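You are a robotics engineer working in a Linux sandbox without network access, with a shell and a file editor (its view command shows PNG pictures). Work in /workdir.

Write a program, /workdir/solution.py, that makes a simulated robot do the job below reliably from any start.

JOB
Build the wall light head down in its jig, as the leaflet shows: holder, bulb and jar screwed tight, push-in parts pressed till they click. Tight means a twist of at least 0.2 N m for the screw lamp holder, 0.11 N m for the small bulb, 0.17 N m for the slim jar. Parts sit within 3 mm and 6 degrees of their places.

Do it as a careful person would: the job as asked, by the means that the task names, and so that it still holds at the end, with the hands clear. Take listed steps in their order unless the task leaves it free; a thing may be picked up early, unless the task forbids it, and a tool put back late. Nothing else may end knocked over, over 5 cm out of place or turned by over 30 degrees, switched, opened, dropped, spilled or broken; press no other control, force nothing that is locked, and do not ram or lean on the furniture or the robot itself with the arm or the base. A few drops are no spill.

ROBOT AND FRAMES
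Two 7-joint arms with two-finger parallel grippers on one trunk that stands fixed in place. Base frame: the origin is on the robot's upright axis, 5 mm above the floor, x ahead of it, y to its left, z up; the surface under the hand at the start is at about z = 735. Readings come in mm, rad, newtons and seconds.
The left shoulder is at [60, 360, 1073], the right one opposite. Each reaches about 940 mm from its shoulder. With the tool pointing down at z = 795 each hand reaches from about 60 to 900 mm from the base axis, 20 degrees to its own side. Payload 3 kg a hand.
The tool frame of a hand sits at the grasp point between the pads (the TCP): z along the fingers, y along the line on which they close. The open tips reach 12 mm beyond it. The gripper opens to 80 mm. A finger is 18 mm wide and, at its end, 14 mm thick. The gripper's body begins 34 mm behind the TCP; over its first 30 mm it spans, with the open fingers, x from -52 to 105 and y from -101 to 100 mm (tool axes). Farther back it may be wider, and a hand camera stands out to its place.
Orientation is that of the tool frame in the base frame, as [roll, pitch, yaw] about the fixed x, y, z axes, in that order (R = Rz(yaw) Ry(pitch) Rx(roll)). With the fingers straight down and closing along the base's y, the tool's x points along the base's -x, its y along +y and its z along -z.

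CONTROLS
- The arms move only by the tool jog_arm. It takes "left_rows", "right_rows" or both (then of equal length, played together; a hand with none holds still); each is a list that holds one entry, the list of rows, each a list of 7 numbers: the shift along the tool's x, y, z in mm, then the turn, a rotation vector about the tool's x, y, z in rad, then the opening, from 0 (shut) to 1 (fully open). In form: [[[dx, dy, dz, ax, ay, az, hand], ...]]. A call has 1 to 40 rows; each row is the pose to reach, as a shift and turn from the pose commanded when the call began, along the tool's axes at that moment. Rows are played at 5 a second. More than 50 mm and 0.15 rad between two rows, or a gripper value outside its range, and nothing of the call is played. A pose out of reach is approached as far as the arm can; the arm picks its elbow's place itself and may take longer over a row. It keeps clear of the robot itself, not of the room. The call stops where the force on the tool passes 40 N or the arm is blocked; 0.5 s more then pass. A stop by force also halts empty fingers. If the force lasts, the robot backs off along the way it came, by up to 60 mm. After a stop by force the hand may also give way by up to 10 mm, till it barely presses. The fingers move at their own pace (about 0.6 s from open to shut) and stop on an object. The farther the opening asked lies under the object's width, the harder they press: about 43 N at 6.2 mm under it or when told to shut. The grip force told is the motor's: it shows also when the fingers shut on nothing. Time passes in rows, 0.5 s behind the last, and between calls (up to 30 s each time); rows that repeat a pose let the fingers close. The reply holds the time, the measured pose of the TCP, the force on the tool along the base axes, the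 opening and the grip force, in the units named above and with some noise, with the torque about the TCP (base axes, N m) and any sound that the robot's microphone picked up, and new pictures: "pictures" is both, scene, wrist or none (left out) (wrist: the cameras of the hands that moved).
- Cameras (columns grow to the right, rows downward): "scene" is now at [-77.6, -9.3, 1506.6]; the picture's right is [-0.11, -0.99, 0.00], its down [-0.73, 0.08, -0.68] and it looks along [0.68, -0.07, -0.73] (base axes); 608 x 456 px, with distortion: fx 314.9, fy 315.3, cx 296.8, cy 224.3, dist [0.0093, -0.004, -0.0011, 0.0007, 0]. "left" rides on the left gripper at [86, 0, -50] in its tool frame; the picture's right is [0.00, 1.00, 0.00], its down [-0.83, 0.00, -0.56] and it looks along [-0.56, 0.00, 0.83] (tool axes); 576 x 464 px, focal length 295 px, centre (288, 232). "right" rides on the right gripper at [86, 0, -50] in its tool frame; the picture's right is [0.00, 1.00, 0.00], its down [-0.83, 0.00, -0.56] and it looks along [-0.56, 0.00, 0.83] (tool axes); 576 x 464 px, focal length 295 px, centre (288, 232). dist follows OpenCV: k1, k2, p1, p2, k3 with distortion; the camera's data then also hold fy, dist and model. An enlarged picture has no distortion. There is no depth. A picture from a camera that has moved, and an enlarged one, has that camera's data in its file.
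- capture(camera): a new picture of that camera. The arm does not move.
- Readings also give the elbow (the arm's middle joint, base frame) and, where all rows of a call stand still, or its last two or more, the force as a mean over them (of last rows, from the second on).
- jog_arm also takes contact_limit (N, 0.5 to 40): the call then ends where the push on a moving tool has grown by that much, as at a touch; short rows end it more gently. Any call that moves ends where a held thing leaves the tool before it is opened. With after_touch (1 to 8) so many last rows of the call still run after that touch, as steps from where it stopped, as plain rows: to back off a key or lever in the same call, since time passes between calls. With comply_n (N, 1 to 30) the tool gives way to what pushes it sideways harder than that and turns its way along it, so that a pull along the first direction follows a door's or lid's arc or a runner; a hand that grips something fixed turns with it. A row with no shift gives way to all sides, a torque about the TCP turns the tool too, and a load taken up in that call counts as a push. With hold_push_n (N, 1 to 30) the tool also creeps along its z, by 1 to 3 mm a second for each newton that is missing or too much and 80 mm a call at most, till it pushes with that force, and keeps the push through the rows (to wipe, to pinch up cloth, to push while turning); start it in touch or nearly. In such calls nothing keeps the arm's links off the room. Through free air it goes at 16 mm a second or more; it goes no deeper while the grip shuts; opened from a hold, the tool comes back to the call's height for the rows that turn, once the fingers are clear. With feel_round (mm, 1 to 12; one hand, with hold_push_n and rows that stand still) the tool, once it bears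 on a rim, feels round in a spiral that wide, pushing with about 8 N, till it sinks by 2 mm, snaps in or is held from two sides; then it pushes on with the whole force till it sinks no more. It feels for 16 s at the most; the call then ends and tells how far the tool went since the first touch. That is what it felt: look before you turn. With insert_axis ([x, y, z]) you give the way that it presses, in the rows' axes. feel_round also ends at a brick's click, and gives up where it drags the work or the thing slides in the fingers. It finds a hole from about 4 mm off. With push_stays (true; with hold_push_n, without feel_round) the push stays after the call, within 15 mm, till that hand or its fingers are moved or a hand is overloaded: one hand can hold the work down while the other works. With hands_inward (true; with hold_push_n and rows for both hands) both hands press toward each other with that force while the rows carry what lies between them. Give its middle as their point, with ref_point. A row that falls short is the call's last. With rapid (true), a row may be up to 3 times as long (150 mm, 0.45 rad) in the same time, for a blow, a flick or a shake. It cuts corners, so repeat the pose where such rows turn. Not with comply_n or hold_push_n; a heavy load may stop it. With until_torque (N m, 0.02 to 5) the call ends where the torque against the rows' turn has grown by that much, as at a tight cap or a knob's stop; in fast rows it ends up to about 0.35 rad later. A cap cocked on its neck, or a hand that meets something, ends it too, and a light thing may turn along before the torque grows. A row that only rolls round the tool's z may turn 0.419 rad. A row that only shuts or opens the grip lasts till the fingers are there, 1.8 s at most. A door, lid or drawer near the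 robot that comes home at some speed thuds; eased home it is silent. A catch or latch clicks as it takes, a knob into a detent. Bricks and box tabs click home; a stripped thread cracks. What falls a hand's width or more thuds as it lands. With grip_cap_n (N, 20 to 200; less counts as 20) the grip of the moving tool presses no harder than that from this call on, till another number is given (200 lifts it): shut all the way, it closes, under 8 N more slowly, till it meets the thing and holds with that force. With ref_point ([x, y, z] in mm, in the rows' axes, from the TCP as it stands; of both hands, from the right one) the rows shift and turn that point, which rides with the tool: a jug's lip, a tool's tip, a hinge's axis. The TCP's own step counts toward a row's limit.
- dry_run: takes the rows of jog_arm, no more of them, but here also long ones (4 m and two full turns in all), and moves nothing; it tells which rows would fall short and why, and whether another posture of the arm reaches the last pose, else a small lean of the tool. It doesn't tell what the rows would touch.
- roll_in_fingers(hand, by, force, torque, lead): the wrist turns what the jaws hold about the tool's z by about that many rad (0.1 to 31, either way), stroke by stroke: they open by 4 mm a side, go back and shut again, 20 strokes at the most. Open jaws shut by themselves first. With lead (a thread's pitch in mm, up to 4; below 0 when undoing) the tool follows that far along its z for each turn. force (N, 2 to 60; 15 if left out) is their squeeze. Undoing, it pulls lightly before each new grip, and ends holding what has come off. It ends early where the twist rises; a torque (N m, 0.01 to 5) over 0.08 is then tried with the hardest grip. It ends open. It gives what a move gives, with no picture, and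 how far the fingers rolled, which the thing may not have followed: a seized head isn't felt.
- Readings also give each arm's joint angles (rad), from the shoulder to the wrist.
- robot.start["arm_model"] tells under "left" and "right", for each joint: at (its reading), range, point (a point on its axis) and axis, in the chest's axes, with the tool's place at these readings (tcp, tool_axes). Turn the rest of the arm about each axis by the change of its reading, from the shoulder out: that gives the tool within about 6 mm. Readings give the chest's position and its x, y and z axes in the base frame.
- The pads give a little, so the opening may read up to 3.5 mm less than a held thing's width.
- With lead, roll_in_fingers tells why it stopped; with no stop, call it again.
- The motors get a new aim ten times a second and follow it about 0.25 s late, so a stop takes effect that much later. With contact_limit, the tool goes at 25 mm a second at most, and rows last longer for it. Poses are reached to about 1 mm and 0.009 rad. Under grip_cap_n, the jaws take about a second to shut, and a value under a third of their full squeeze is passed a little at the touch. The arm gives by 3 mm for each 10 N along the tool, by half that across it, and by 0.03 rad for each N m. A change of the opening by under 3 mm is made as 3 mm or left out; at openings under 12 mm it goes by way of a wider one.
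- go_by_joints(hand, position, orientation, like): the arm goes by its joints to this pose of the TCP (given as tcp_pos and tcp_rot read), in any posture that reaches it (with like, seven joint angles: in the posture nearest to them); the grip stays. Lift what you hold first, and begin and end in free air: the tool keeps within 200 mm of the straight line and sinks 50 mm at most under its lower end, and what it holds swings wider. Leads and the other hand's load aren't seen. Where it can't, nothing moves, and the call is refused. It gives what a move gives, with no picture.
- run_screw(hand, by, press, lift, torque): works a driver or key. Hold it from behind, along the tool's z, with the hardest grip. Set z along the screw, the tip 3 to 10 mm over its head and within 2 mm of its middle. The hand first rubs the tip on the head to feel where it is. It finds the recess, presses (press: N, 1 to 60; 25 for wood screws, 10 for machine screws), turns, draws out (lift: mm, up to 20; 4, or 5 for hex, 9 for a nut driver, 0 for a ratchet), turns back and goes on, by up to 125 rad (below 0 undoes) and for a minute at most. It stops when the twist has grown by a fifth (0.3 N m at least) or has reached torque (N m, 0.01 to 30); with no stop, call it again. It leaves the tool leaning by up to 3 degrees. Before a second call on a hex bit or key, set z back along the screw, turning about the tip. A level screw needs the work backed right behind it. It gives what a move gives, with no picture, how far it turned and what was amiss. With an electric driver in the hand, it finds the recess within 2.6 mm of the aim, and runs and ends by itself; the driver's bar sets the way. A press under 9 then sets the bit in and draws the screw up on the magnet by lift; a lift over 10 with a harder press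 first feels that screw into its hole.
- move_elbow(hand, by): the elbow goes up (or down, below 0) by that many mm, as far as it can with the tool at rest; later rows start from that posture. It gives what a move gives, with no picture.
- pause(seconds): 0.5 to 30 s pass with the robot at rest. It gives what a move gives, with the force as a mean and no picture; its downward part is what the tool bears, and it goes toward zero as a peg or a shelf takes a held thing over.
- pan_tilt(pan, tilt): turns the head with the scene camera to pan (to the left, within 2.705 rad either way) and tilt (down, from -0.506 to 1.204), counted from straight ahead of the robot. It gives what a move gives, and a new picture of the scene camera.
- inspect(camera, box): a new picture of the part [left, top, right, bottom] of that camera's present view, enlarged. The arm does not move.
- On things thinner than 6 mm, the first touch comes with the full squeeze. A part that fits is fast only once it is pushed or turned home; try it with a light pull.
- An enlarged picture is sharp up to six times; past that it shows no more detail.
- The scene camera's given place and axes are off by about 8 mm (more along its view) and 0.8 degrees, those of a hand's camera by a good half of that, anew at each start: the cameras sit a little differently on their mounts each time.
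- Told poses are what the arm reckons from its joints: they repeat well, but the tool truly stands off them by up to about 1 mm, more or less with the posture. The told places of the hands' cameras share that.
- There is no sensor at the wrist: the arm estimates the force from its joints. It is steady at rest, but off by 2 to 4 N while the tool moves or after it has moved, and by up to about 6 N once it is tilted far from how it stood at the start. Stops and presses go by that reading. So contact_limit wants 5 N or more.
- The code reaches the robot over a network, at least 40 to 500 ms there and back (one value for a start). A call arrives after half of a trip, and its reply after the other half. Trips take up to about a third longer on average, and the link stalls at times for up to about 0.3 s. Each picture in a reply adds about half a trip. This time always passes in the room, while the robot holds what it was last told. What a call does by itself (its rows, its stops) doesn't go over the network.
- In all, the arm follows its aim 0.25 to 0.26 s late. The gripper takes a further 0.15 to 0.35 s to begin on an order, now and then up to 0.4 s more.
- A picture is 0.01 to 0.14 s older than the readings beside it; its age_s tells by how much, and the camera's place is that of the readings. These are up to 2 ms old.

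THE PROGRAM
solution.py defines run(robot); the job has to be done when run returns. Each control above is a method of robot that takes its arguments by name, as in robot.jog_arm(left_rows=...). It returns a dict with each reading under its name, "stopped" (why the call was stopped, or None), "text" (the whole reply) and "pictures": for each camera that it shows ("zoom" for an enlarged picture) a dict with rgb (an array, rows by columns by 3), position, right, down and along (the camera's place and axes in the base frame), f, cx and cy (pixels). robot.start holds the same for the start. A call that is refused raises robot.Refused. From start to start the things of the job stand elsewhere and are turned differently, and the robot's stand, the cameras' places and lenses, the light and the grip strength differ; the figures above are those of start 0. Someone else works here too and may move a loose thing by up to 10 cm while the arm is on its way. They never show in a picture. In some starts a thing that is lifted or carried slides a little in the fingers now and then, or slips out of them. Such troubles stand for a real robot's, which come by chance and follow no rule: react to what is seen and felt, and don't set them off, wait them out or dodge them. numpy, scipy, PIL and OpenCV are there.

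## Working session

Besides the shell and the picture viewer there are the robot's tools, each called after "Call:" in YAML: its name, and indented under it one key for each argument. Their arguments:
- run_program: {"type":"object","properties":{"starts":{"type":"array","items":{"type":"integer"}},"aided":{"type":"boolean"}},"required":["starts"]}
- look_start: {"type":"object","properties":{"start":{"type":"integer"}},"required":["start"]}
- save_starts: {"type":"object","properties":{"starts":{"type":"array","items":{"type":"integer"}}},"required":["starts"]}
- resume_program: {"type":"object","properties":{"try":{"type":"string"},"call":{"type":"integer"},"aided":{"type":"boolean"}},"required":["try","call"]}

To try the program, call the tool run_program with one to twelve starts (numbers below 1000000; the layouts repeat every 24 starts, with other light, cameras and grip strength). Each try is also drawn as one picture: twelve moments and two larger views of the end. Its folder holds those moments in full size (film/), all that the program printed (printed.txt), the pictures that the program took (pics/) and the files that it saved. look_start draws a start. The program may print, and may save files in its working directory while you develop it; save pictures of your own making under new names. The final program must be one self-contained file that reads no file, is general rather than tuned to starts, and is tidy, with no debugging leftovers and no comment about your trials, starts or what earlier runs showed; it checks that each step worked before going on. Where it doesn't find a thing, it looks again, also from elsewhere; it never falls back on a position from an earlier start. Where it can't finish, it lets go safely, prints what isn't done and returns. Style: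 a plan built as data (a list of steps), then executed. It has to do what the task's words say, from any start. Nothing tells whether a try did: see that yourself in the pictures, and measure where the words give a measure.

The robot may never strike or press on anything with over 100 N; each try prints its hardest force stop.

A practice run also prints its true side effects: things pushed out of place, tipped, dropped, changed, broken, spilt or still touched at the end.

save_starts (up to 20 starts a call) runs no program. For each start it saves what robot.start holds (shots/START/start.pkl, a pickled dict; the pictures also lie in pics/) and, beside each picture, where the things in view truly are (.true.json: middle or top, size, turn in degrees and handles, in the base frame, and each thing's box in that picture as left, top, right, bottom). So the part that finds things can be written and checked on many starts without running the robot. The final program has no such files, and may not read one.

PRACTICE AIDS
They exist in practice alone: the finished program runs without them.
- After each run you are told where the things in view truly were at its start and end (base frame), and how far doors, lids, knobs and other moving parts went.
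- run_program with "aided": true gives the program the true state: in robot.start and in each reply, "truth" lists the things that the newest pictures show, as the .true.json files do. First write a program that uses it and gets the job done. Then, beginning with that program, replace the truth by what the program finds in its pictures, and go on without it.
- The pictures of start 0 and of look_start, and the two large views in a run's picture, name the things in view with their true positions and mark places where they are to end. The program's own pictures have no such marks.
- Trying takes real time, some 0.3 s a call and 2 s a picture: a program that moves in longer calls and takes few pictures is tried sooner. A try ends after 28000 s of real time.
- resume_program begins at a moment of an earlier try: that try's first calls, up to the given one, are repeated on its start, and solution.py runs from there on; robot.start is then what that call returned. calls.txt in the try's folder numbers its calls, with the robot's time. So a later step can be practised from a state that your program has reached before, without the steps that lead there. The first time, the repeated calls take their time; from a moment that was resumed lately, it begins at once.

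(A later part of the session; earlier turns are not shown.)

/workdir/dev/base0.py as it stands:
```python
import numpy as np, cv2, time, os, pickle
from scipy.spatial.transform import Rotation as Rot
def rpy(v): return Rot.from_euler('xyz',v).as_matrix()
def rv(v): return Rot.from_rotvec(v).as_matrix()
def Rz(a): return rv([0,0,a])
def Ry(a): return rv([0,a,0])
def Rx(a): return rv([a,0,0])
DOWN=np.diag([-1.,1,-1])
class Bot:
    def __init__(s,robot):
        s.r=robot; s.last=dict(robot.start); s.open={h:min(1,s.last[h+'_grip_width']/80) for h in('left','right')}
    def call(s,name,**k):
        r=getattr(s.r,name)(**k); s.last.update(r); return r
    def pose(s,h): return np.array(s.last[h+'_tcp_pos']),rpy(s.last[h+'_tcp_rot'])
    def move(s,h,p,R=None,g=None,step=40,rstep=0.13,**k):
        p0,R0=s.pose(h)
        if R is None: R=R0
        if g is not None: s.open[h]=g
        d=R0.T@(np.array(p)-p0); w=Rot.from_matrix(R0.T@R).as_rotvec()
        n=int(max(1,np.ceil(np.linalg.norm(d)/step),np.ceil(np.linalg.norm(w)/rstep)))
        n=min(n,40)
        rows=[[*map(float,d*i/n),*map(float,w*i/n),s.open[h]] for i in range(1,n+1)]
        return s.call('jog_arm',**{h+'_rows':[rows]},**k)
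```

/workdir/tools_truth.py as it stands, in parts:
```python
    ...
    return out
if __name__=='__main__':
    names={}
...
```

Call:
run_program:
  starts: [0]
  aided: true

```text
start 0: the program ran to its end; ended at 2 s after 3 calls; force stops 0; side effects: none; picture: runs/005_start0/film.png
truly, at the start (base frame, mm): lamp jig middle [643.0, 19.0, 784.0], turned 43.0 degrees; cone hood middle [739.0, 346.0, 819.0], turned -89.0 degrees; centring disc middle [839.0, 170.0, 751.0], turned -51.0 degrees; centring disc middle [648.0, 199.0, 754.0], turned -89.0 degrees; spacer tube middle [580.0, 285.0, 766.0], turned -149.0 degrees; drilled lid middle [611.0, 372.0, 752.0], turned -89.0 degrees; sealing sleeve middle [536.0, 353.0, 755.0], turned -69.0 degrees; bracket pipe middle [831.0, -289.0, 799.0], turned 39.0 degrees; wall plate middle [653.0, -406.0, 794.0], turned -89.0 degrees; screw lamp holder middle [533.0, 405.0, 758.0], turned -160.0 degrees; small bulb middle [510.0, 221.0, 759.0], turned 107.0 degrees; slim jar middle [845.0, -430.0, 766.0], turned 56.0 degrees; trim collar middle [644.0, -230.0, 757.0], turned -89.0 degrees; lever connector middle [547.0, -210.0, 761.0], turned -89.0 degrees; lever connector middle [522.0, -429.0, 751.0], turned 153.0 degrees; bracket cover middle [656.0, -336.0, 764.0], turned -89.0 degrees
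truly, at the end (base frame, mm): lamp jig middle [643.0, 19.0, 784.0], turned 43.0 degrees; cone hood middle [739.0, 346.0, 819.0], turned -89.0 degrees; centring disc middle [839.0, 170.0, 751.0], turned -51.0 degrees; centring disc middle [648.0, 199.0, 754.0], turned -89.0 degrees; spacer tube middle [580.0, 285.0, 766.0], turned -149.0 degrees; drilled lid middle [611.0, 372.0, 752.0], turned -89.0 degrees; sealing sleeve middle [536.0, 353.0, 755.0], turned -69.0 degrees; bracket pipe middle [831.0, -289.0, 799.0], turned 39.0 degrees; wall plate middle [653.0, -406.0, 794.0], turned -89.0 degrees; screw lamp holder middle [533.0, 405.0, 758.0], turned -160.0 degrees; small bulb middle [510.0, 221.0, 759.0], turned 107.0 degrees; slim jar middle [845.0, -430.0, 766.0], turned 56.0 degrees; trim collar middle [644.0, -230.0, 757.0], turned -89.0 degrees; lever connector middle [547.0, -210.0, 761.0], turned -89.0 degrees; lever connector middle [522.0, -429.0, 751.0], turned 153.0 degrees; bracket cover middle [656.0, -336.0, 764.0], turned -89.0 degrees
'size': [137.0, 90.0, 110.0], 'yaw': 39.0, 'tilt': 7, 'foot_top_z': [735.0, 863.0]}, {'name': 'wall plate', 'centre': [653.0, -406.0, 794.0], 'size': [24.0, 100.0, 100.0], 'yaw': -89.0, 'tilt': 0, 'foot_top_z': [744.0, 844.0]}, {'name': 'screw lamp holder', 'centre': [533.0, 405.0, 758.0], 'size': [27.0, 27.0, 37.0], 'yaw': -160.0, 'tilt': 90, 'foot_top_z': [742.0, 773.0]}, {'name': 'small bulb', 'centre': [510.0, 221.0, 759.0], 'size': [31.0, 31.0, 62.0], 'yaw': 107.0, 'tilt': 90, 'foot_top_z': [741.0, 778.0]}, {'name': 'slim jar', 'centre': [845.0, -430.0, 766.0], 'size': [52.0, 52.0, 95.0], 'yaw': 56.0, 'tilt': 78, 'foot_top_z': [726.0, 807.0]}, {'name': 'trim collar', 'centre': [644.0, -230.0, 757.0], 'size':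 [94.0, 94.0, 25.0], 'yaw': -89.0, 'tilt': 0, 'foot_top_z': [744.0, 769.0]}, {'name': 'lever connector', 'centre': [547.0, -210.0, 761.0], 'size': [14.0, 20.0, 34.0], 'yaw': -89.0, 'tilt': 0, 'foot_top_z': [744.0, 778.0]}, {'name': 'lever connector', 'centre': [522.0, -429.0, 751.0], 'size': [14.0, 20.0, 34.0], 'yaw': 153.0, 'tilt': 90, 'foot_top_z': [744.0, 758.0]}, {'name': 'bracket cover', 'centre': [656.0, -336.0, 764.0], 'size': [44.0, 70.0, 40.0], 'yaw': -89.0, 'tilt': 0, 'foot_top_z': [744.0, 784.0]}]
t: 1.6
left_tcp_pos: [699.5, 19.4, 1080.3]
left_tcp_rot: [-3.14, 0.494, -3.138]
left_ft_force: [-0.3, 1.7, 0.8]
left_ft_torque: [-0.33, -0.01, 0.05]
left_grip_width: 80.0
left_finger_force: 0.1
left_joint angles: [0.478, 0.342, 0.047, 1.724, -0.41, 0.679, 0.791]
left_elbow: [221.1, 271.9, 1343.1]
right_tcp_pos: [533.2, -438.8, 1074.0]
right_tcp_rot: [-3.142, 0.0, 3.141]
right_ft_force: [0.3, 0.8, 0.2]
right_ft_torque: [-0.08, 0.01, 0.05]
right_grip_width: 80.0
right_finger_force: 0.0
right_joint angles: [-0.164, -0.202, 0.0, 2.29, 0.0, 1.054, -0.164]
right_elbow: [77.0, -362.9, 1399.0]
left joints allow a turn about the tool's z of: [4.712, -1.396]
chest position: [-0.0, 0.3, 1072.9]
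chest axes: [[1.0, -0.0001, 0.0001], [0.0001, 1.0, -0.0002], [-0.0001, 0.0002, 1.0]]
head pan, tilt: [-0.106, 0.82]
dict_keys(['stopped', 'text', 't', 'left_tcp_pos', 'left_tcp_rot', 'left_ft_force', 'left_ft_torque', 'left_grip_width', 'left_finger_force', 'left_joint angles', 'left_elbow', 'right_tcp_pos', 'right_tcp_rot', 'right_ft_force', 'right_ft_torque', 'right_grip_width', 'right_finger_force', 'right_joint angles', 'right_elbow', "left joints allow a turn about the tool's z of", 'chest position', 'chest axes', 'head pan, tilt', 'truth', 'pictures'])
taken
```

```bash
cd /workdir; head -c 1500 runs/005_start0/printed.txt; ls runs/005_start0/pics
```

```text
/workdir/runs/005_start0 ['.link', 'solution.py', 'printed.txt', 'pics'] 2 4.12.0 2.3.5
['Refused', 'start']
[{'name': 'lamp jig', 'centre': [643.0, 19.0, 784.0], 'size': [180.0, 140.0, 98.0], 'yaw': 43.0, 'tilt': 0, 'foot_top_z': [735.0, 833.0]}, {'name': 'cone hood', 'centre': [739.0, 346.0, 819.0], 'size': [124.0, 124.0, 150.0], 'yaw': -89.0, 'tilt': 0, 'foot_top_z': [744.0, 894.0]}, {'name': 'centring disc', 'centre': [839.0, 170.0, 751.0], 'size': [84.0, 84.0, 20.0], 'yaw': -51.0, 'tilt': 8, 'foot_top_z': [732.0, 769.0]}, {'name': 'centring disc', 'centre': [648.0, 199.0, 754.0], 'size': [84.0, 84.0, 20.0], 'yaw': -89.0, 'tilt': 0, 'foot_top_z': [744.0, 764.0]}, {'name': 'spacer tube', 'centre': [580.0, 285.0, 766.0], 'size': [20.0, 20.0, 44.0], 'yaw': -149.0, 'tilt': 0, 'foot_top_z': [744.0, 788.0]}, {'name': 'drilled lid', 'centre': [611.0, 372.0, 752.0], 'size': [52.0, 52.0, 15.0], 'yaw': -89.0, 'tilt': 0, 'foot_top_z': [744.0, 759.0]}, {'name': 'sealing sleeve', 'centre': [536.0, 353.0, 755.0], 'size': [36.0, 36.0, 22.0], 'yaw': -69.0, 'tilt': 0, 'foot_top_z': [744.0, 766.0]}, {'name': 'bracket pipe',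 'centre': [831.0, -289.0, 799.0], 'size': [137.0, 90.0, 110.0], 'yaw': 39.0, 'tilt': 7, 'foot_top_z': [735.0, 863.0]}, {'name': 'wall plate', 'centre': [653.0, -406.0, 794.0], 'size': [24.0, 100.0, 100.0], 'yaw': -89.0, 'tilt': 0, 'foot_top_z': [744.0, 844.0]}, {'name': 'screw lamp holder', 'centre': [533.0, 405.0, 758.0], 'size': [27.0, 27.0, 37.0], 'yaw': -160.0, 'til000_left.json
000_left.png
000_right.json
000_right.png
000_scene.json
000_scene.png
002_left.json
002_left.png
003_zoom.json
003_zoom.png
```

View /workdir/runs/005_start0/pics/002_left.png

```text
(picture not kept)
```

```bash
cd /workdir; cat dev/base0.py > solution.py; cat >> solution.py <<'E'
def run(robot):
    b=Bot(robot)
    for box in ([275,70,375,150],[390,80,500,168],[290,170,410,270],[390,150,500,240],[260,255,430,365]):
        b.call('inspect',camera='right',box=box)
    for box in ([110,90,320,270],[330,30,440,120],[465,60,575,150],[410,110,520,200],[380,205,520,325],[280,150,400,250],[270,240,370,320]):
        b.call('inspect',camera='left',box=box)
    r=b.move('left',[700,20,1080],Ry(-0.5)@DOWN)
    for row in range(4):
        for col in range(5):
            cx=379-col*52.5; cy=281-row*43.5
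            b.call('inspect',camera='left',box=[int(cx-32),int(cy-26),int(cx+32),int(cy+26)])
E
```

```text
(no output)
```

Call:
run_program:
  starts: [0]
  aided: true

```text
start 0: the program ran to its end; ended at 11 s after 33 calls; force stops 0; side effects: none; picture: runs/006_start0/film.png
truly, at the start (base frame, mm): lamp jig middle [643.0, 19.0, 784.0], turned 43.0 degrees; cone hood middle [739.0, 346.0, 819.0], turned -89.0 degrees; centring disc middle [839.0, 170.0, 751.0], turned -51.0 degrees; centring disc middle [648.0, 199.0, 754.0], turned -89.0 degrees; spacer tube middle [580.0, 285.0, 766.0], turned -149.0 degrees; drilled lid middle [611.0, 372.0, 752.0], turned -89.0 degrees; sealing sleeve middle [536.0, 353.0, 755.0], turned -69.0 degrees; bracket pipe middle [831.0, -289.0, 799.0], turned 39.0 degrees; wall plate middle [653.0, -406.0, 794.0], turned -89.0 degrees; screw lamp holder middle [533.0, 405.0, 758.0], turned -160.0 degrees; small bulb middle [510.0, 221.0, 759.0], turned 107.0 degrees; slim jar middle [845.0, -430.0, 766.0], turned 56.0 degrees; trim collar middle [644.0, -230.0, 757.0], turned -89.0 degrees; lever connector middle [547.0, -210.0, 761.0], turned -89.0 degrees; lever connector middle [522.0, -429.0, 751.0], turned 153.0 degrees; bracket cover middle [656.0, -336.0, 764.0], turned -89.0 degrees
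truly, at the end (base frame, mm): lamp jig middle [643.0, 19.0, 784.0], turned 43.0 degrees; cone hood middle [739.0, 346.0, 819.0], turned -89.0 degrees; centring disc middle [839.0, 170.0, 751.0], turned -51.0 degrees; centring disc middle [648.0, 199.0, 754.0], turned -89.0 degrees; spacer tube middle [580.0, 285.0, 766.0], turned -149.0 degrees; drilled lid middle [611.0, 372.0, 752.0], turned -89.0 degrees; sealing sleeve middle [536.0, 353.0, 755.0], turned -69.0 degrees; bracket pipe middle [831.0, -289.0, 799.0], turned 39.0 degrees; wall plate middle [653.0, -406.0, 794.0], turned -89.0 degrees; screw lamp holder middle [533.0, 405.0, 758.0], turned -160.0 degrees; small bulb middle [510.0, 221.0, 759.0], turned 107.0 degrees; slim jar middle [845.0, -430.0, 766.0], turned 56.0 degrees; trim collar middle [644.0, -230.0, 757.0], turned -89.0 degrees; lever connector middle [547.0, -210.0, 761.0], turned -89.0 degrees; lever connector middle [522.0, -429.0, 751.0], turned 153.0 degrees; bracket cover middle [656.0, -336.0, 764.0], turned -89.0 degrees
```

```bash
cd /workdir; mkdir -p v; cat > dev/mont.py <<'E'
import sys,cv2,numpy as np
def mont(ims,cols,out,w=None):
    ims=[cv2.imread(i) if isinstance(i,str) else i for i in ims]
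    if w: ims=[cv2.resize(i,(w,int(i.shape[0]*w/i.shape[1])),interpolation=cv2.INTER_AREA) for i in ims]
    H=max(i.shape[0] for i in ims);W=max(i.shape[1] for i in ims)
    rows=(len(ims)+cols-1)//cols
    M=np.zeros((rows*H,cols*W,3),np.uint8)
    for k,i in enumerate(ims):
        if i.ndim==2: i=cv2.cvtColor(i,cv2.COLOR_GRAY2BGR)
        M[k//cols*H:k//cols*H+i.shape[0],k%cols*W:k%cols*W+i.shape[1]]=i
    cv2.imwrite(out,M)
if __name__=='__main__':
    out=sys.argv[1];cols=int(sys.argv[2]);fs=sys.argv[3:]
    rot=False;w=None
    while fs[0].startswith('-'):
        if fs[0]=='-r': rot=True
        else: w=int(fs[0][1:])
        fs=fs[1:]
    ims=[]
    for f in fs:
        i=cv2.imread(f)
        if rot: i=np.ascontiguousarray(i[::-1,::-1])
        cv2.putText(i,'/'.join(f.split('/')[-3::2]),(3,14),0,0.5,(0,255,255),1)
        ims.append(i)
    mont(ims,cols,out,w)
E
P=runs/006_start0/pics; ls $P | grep png | tr '\n' ' '
python3 dev/mont.py v/l1.png 3 -r $P/01[4-9]_zoom.png; python3 dev/mont.py v/l2.png 3 -r $P/02[0-5]_zoom.png; python3 dev/mont.py v/l3.png 3 -r $P/02[6-9]_zoom.png $P/03*_zoom.png;  python3 dev/mont.py v/p1.png 3 -r $P/00[1-6]_zoom.png; python3 dev/mont.py v/p2.png 3 -r $P/00[7-9]_zoom.png $P/01[0-2]_zoom.png
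```

```text
000_left.png 000_right.png 000_scene.png 001_zoom.png 002_zoom.png 003_zoom.png 004_zoom.png 005_zoom.png 006_zoom.png 007_zoom.png 008_zoom.png 009_zoom.png 010_zoom.png 011_zoom.png 012_zoom.png 014_zoom.png 016_zoom.png 017_zoom.png 018_zoom.png 019_zoom.png 020_zoom.png 021_zoom.png 022_zoom.png 023_zoom.png 024_zoom.png 025_zoom.png 026_zoom.png 027_zoom.png 028_zoom.png 029_zoom.png 030_zoom.png 031_zoom.png 032_zoom.png 033_zoom.png 035_zoom.png 
```

View /workdir/v/l1.png

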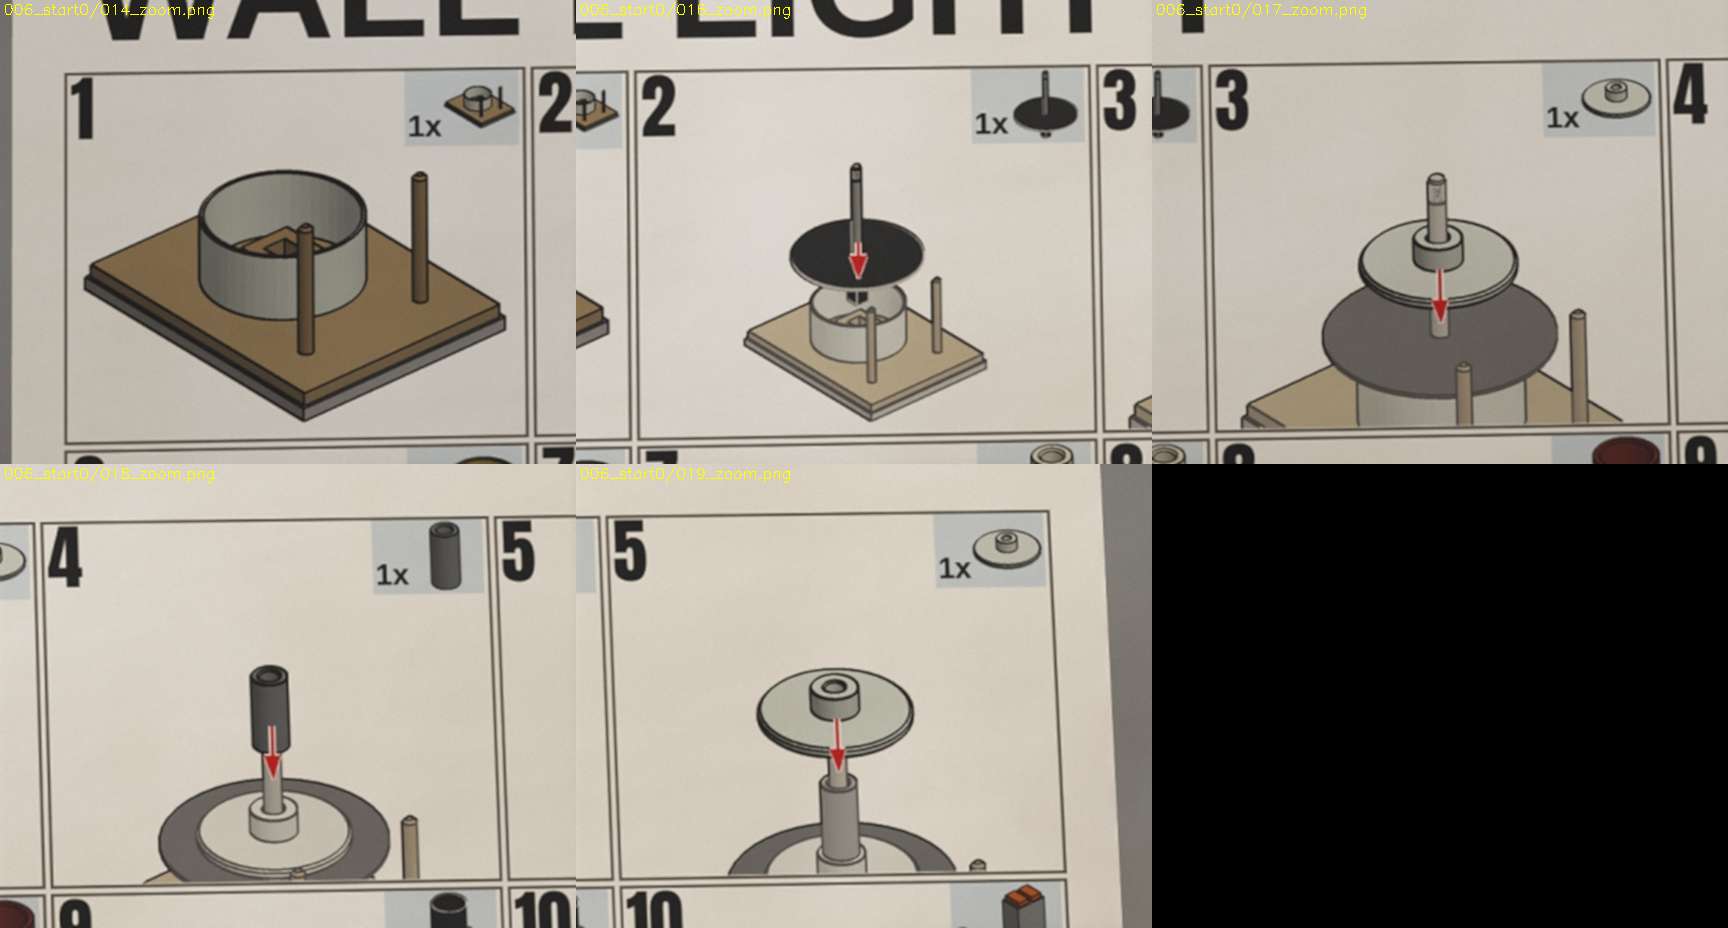

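View /workdir/v/l2.png

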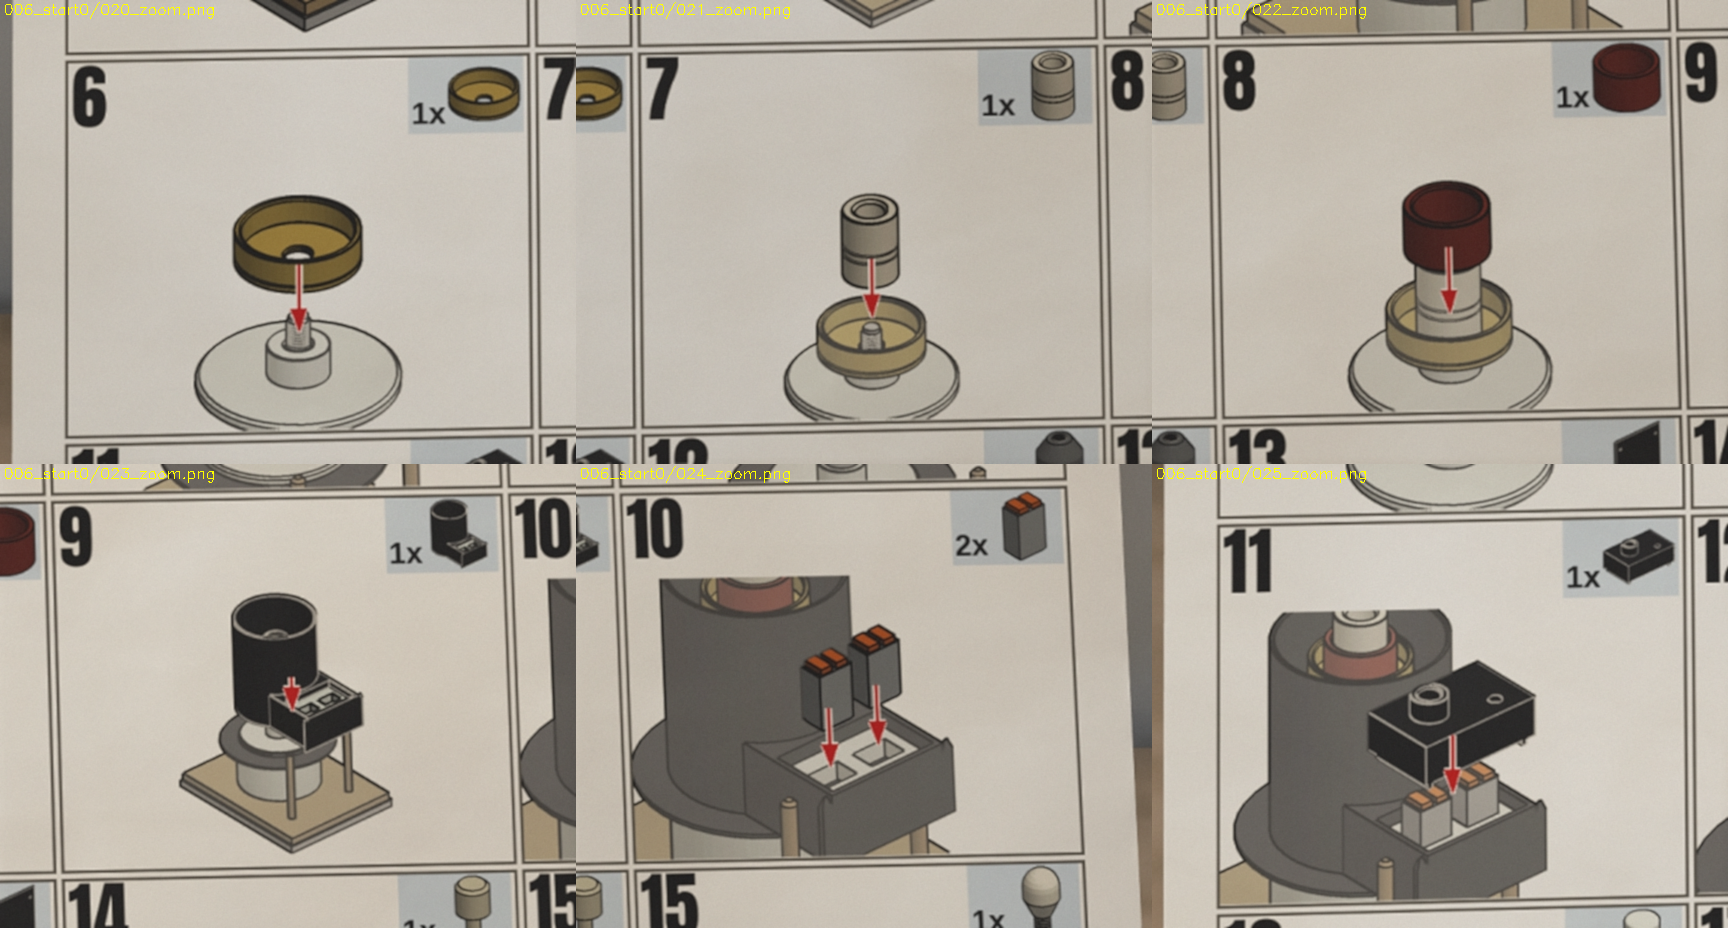

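View /workdir/v/l3.png

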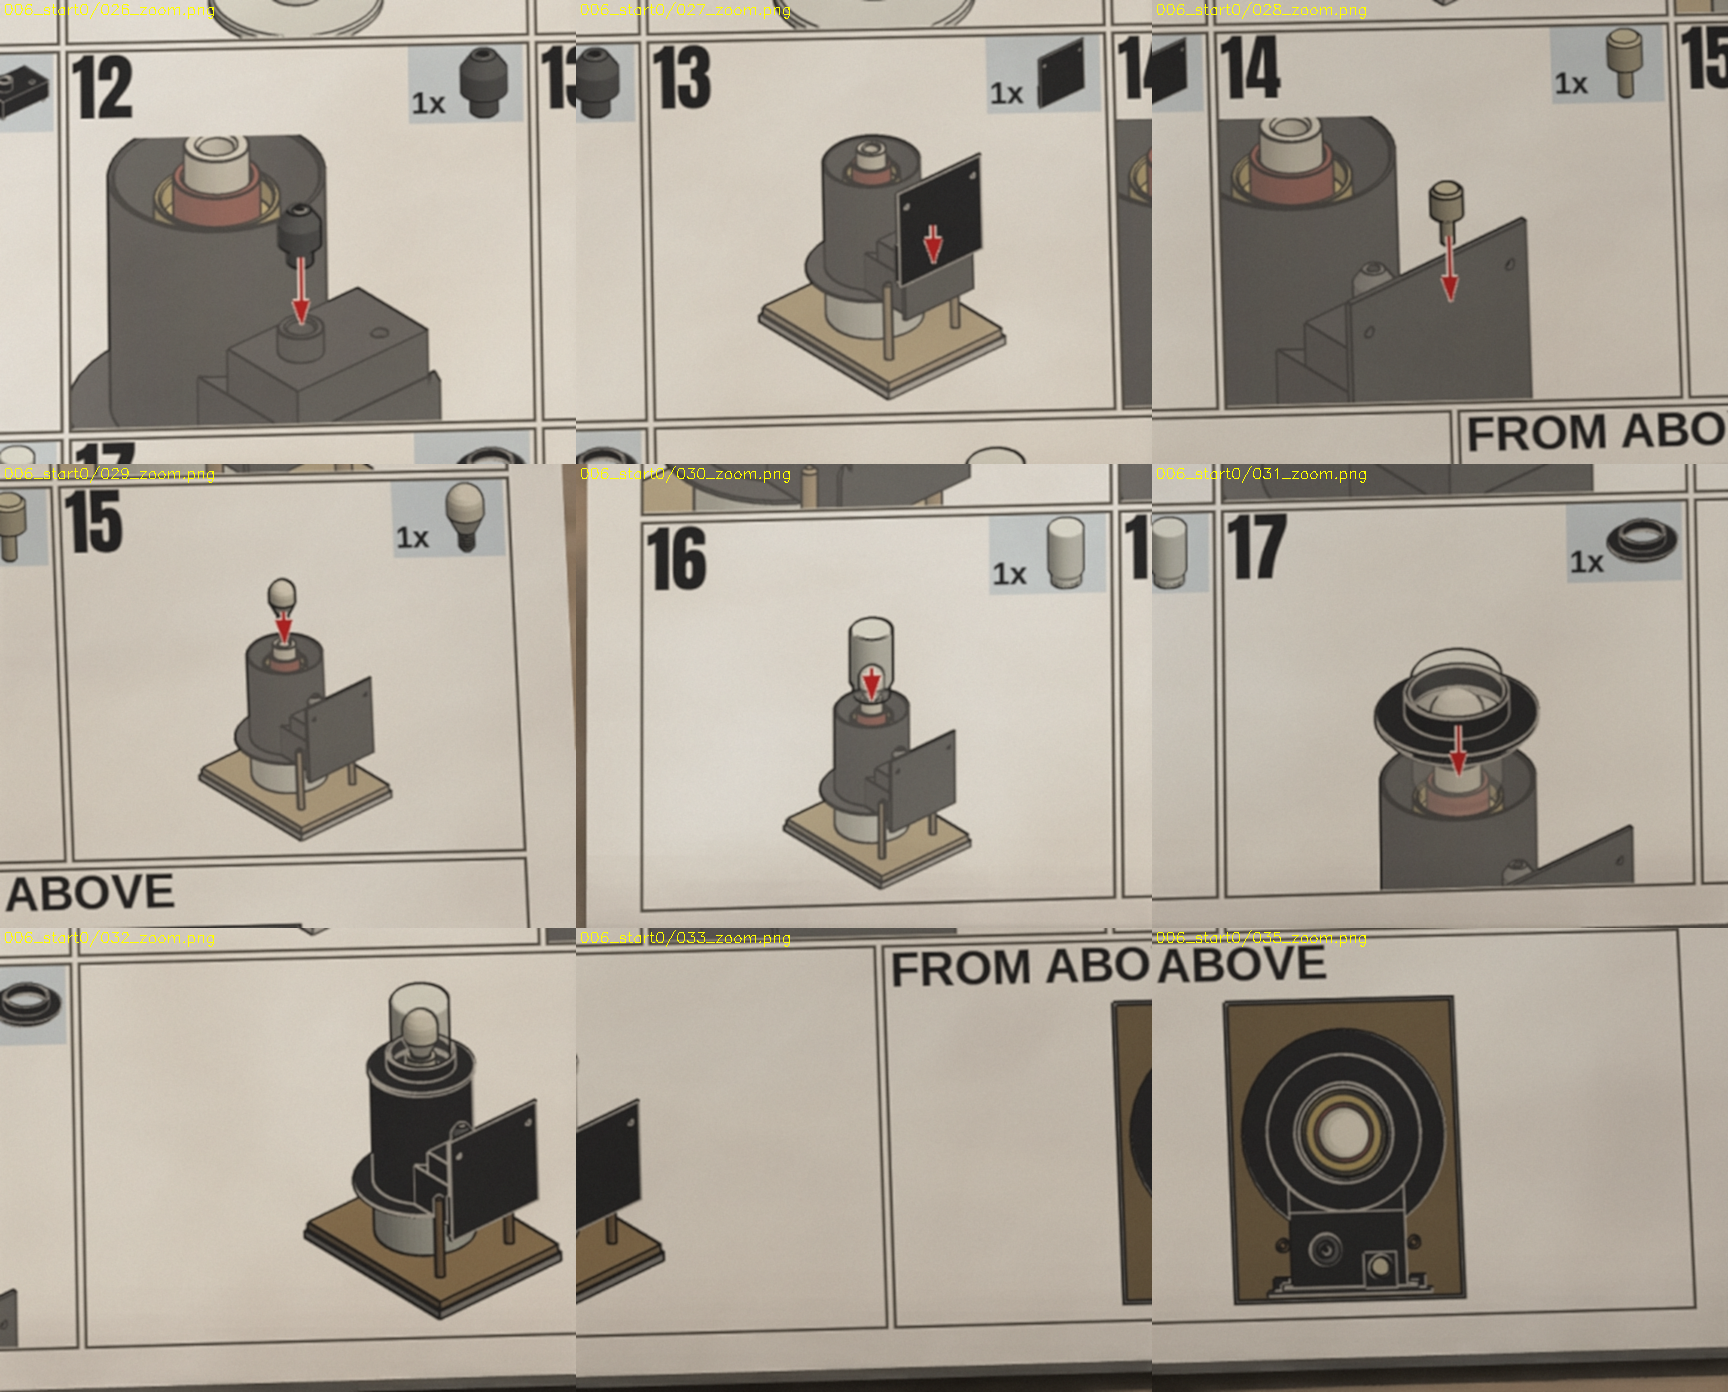

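View /workdir/v/p1.png

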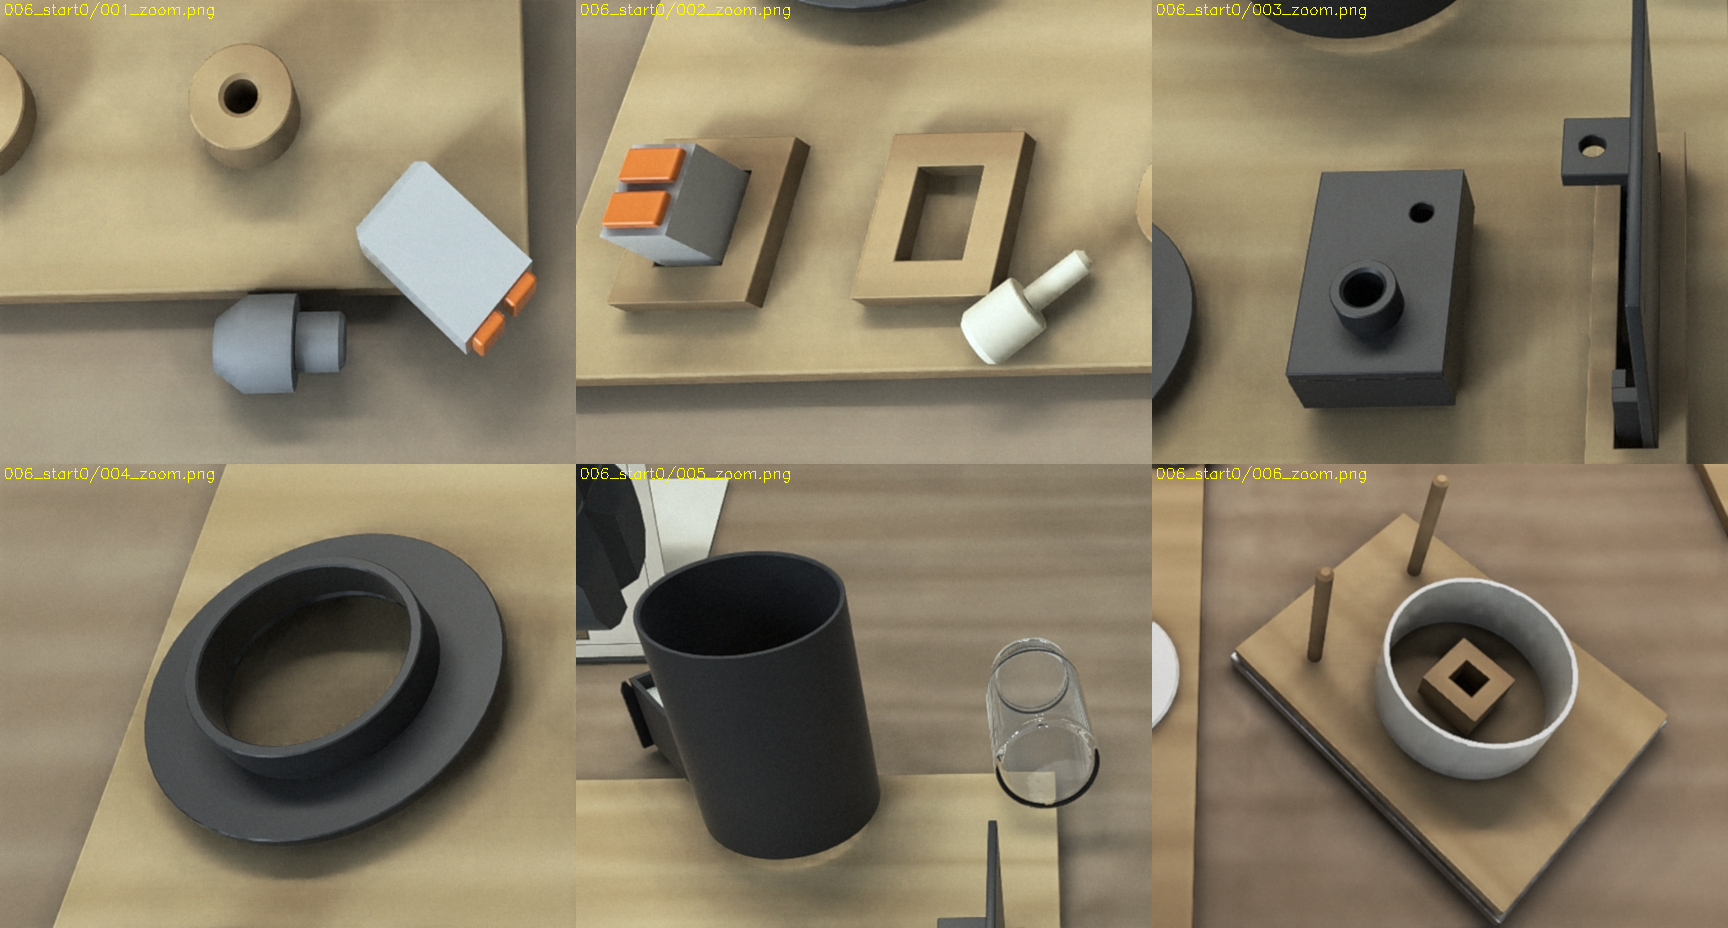

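View /workdir/v/p2.png

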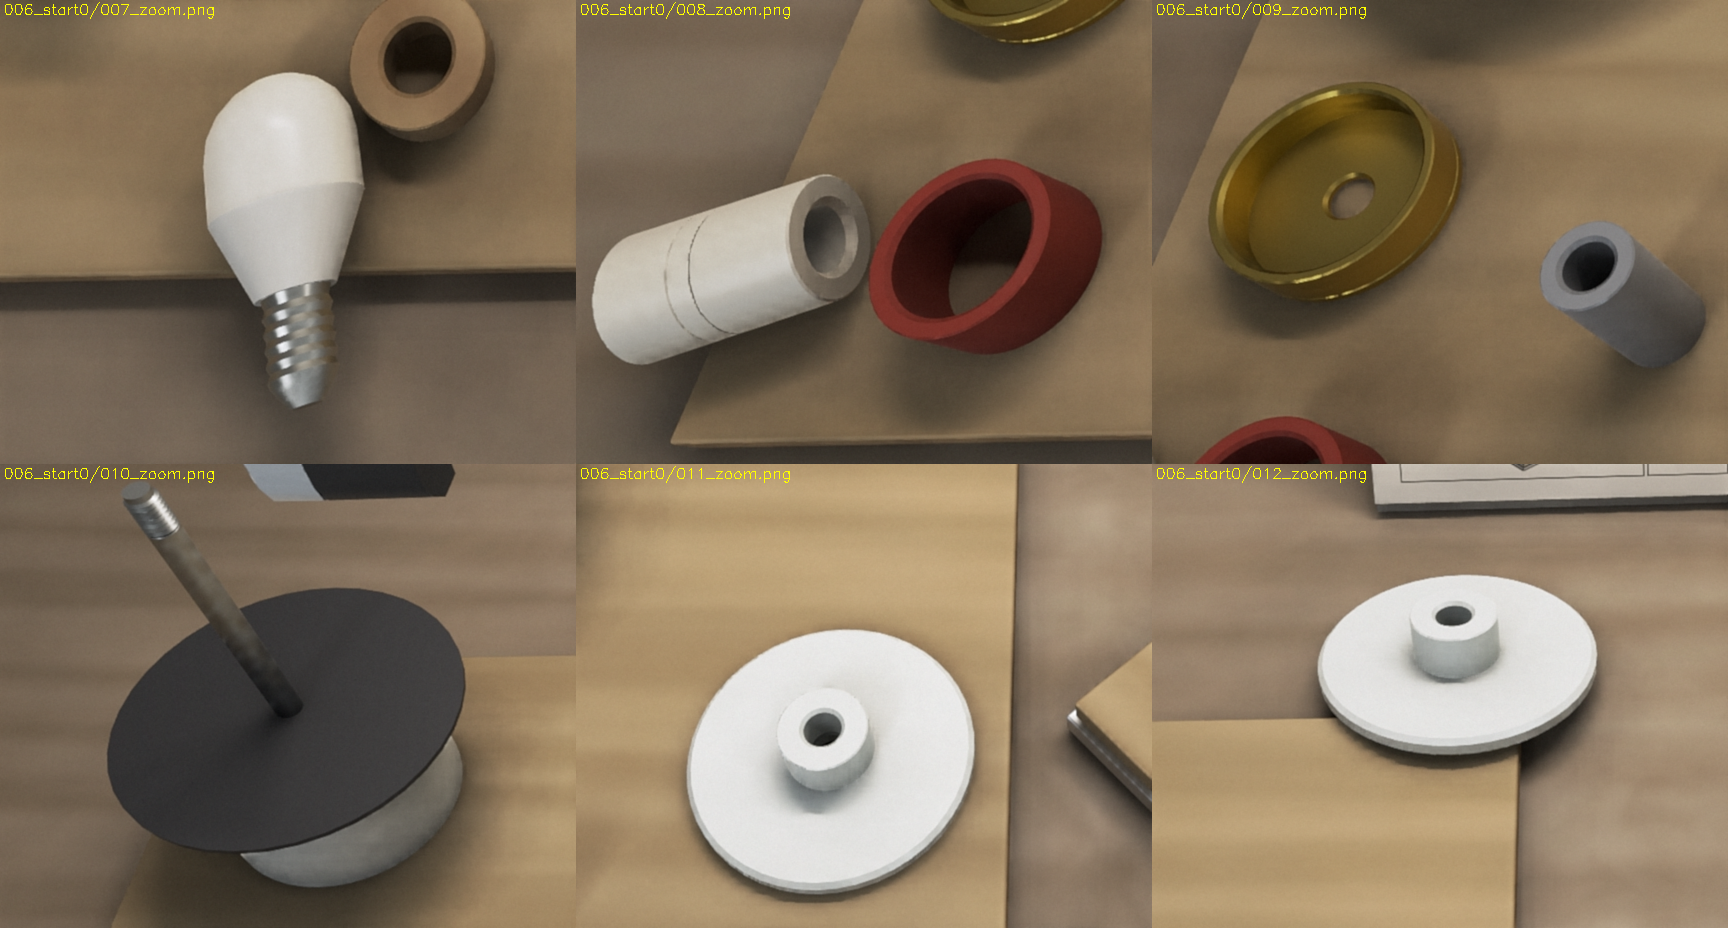

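```bash
cd /workdir; python3 - <<'E'
import sys; sys.path.insert(0,'dev')
from mont import *
import pickle
for cam in ['right','left']:
    ims=[]
    for s in range(12):
        d=pickle.load(open(f'shots/{s*2+1}/start.pkl','rb'))
        i=np.ascontiguousarray(d['pictures'][cam]['rgb'][::-1,::-1,::-1]); cv2.putText(i,str(s*2+1),(3,20),0,0.7,(0,255,255),2)
        ims.append(i)
    mont(ims,4,f'v/all_{cam}.png',w=480)
E
```

```text
(no output)
```

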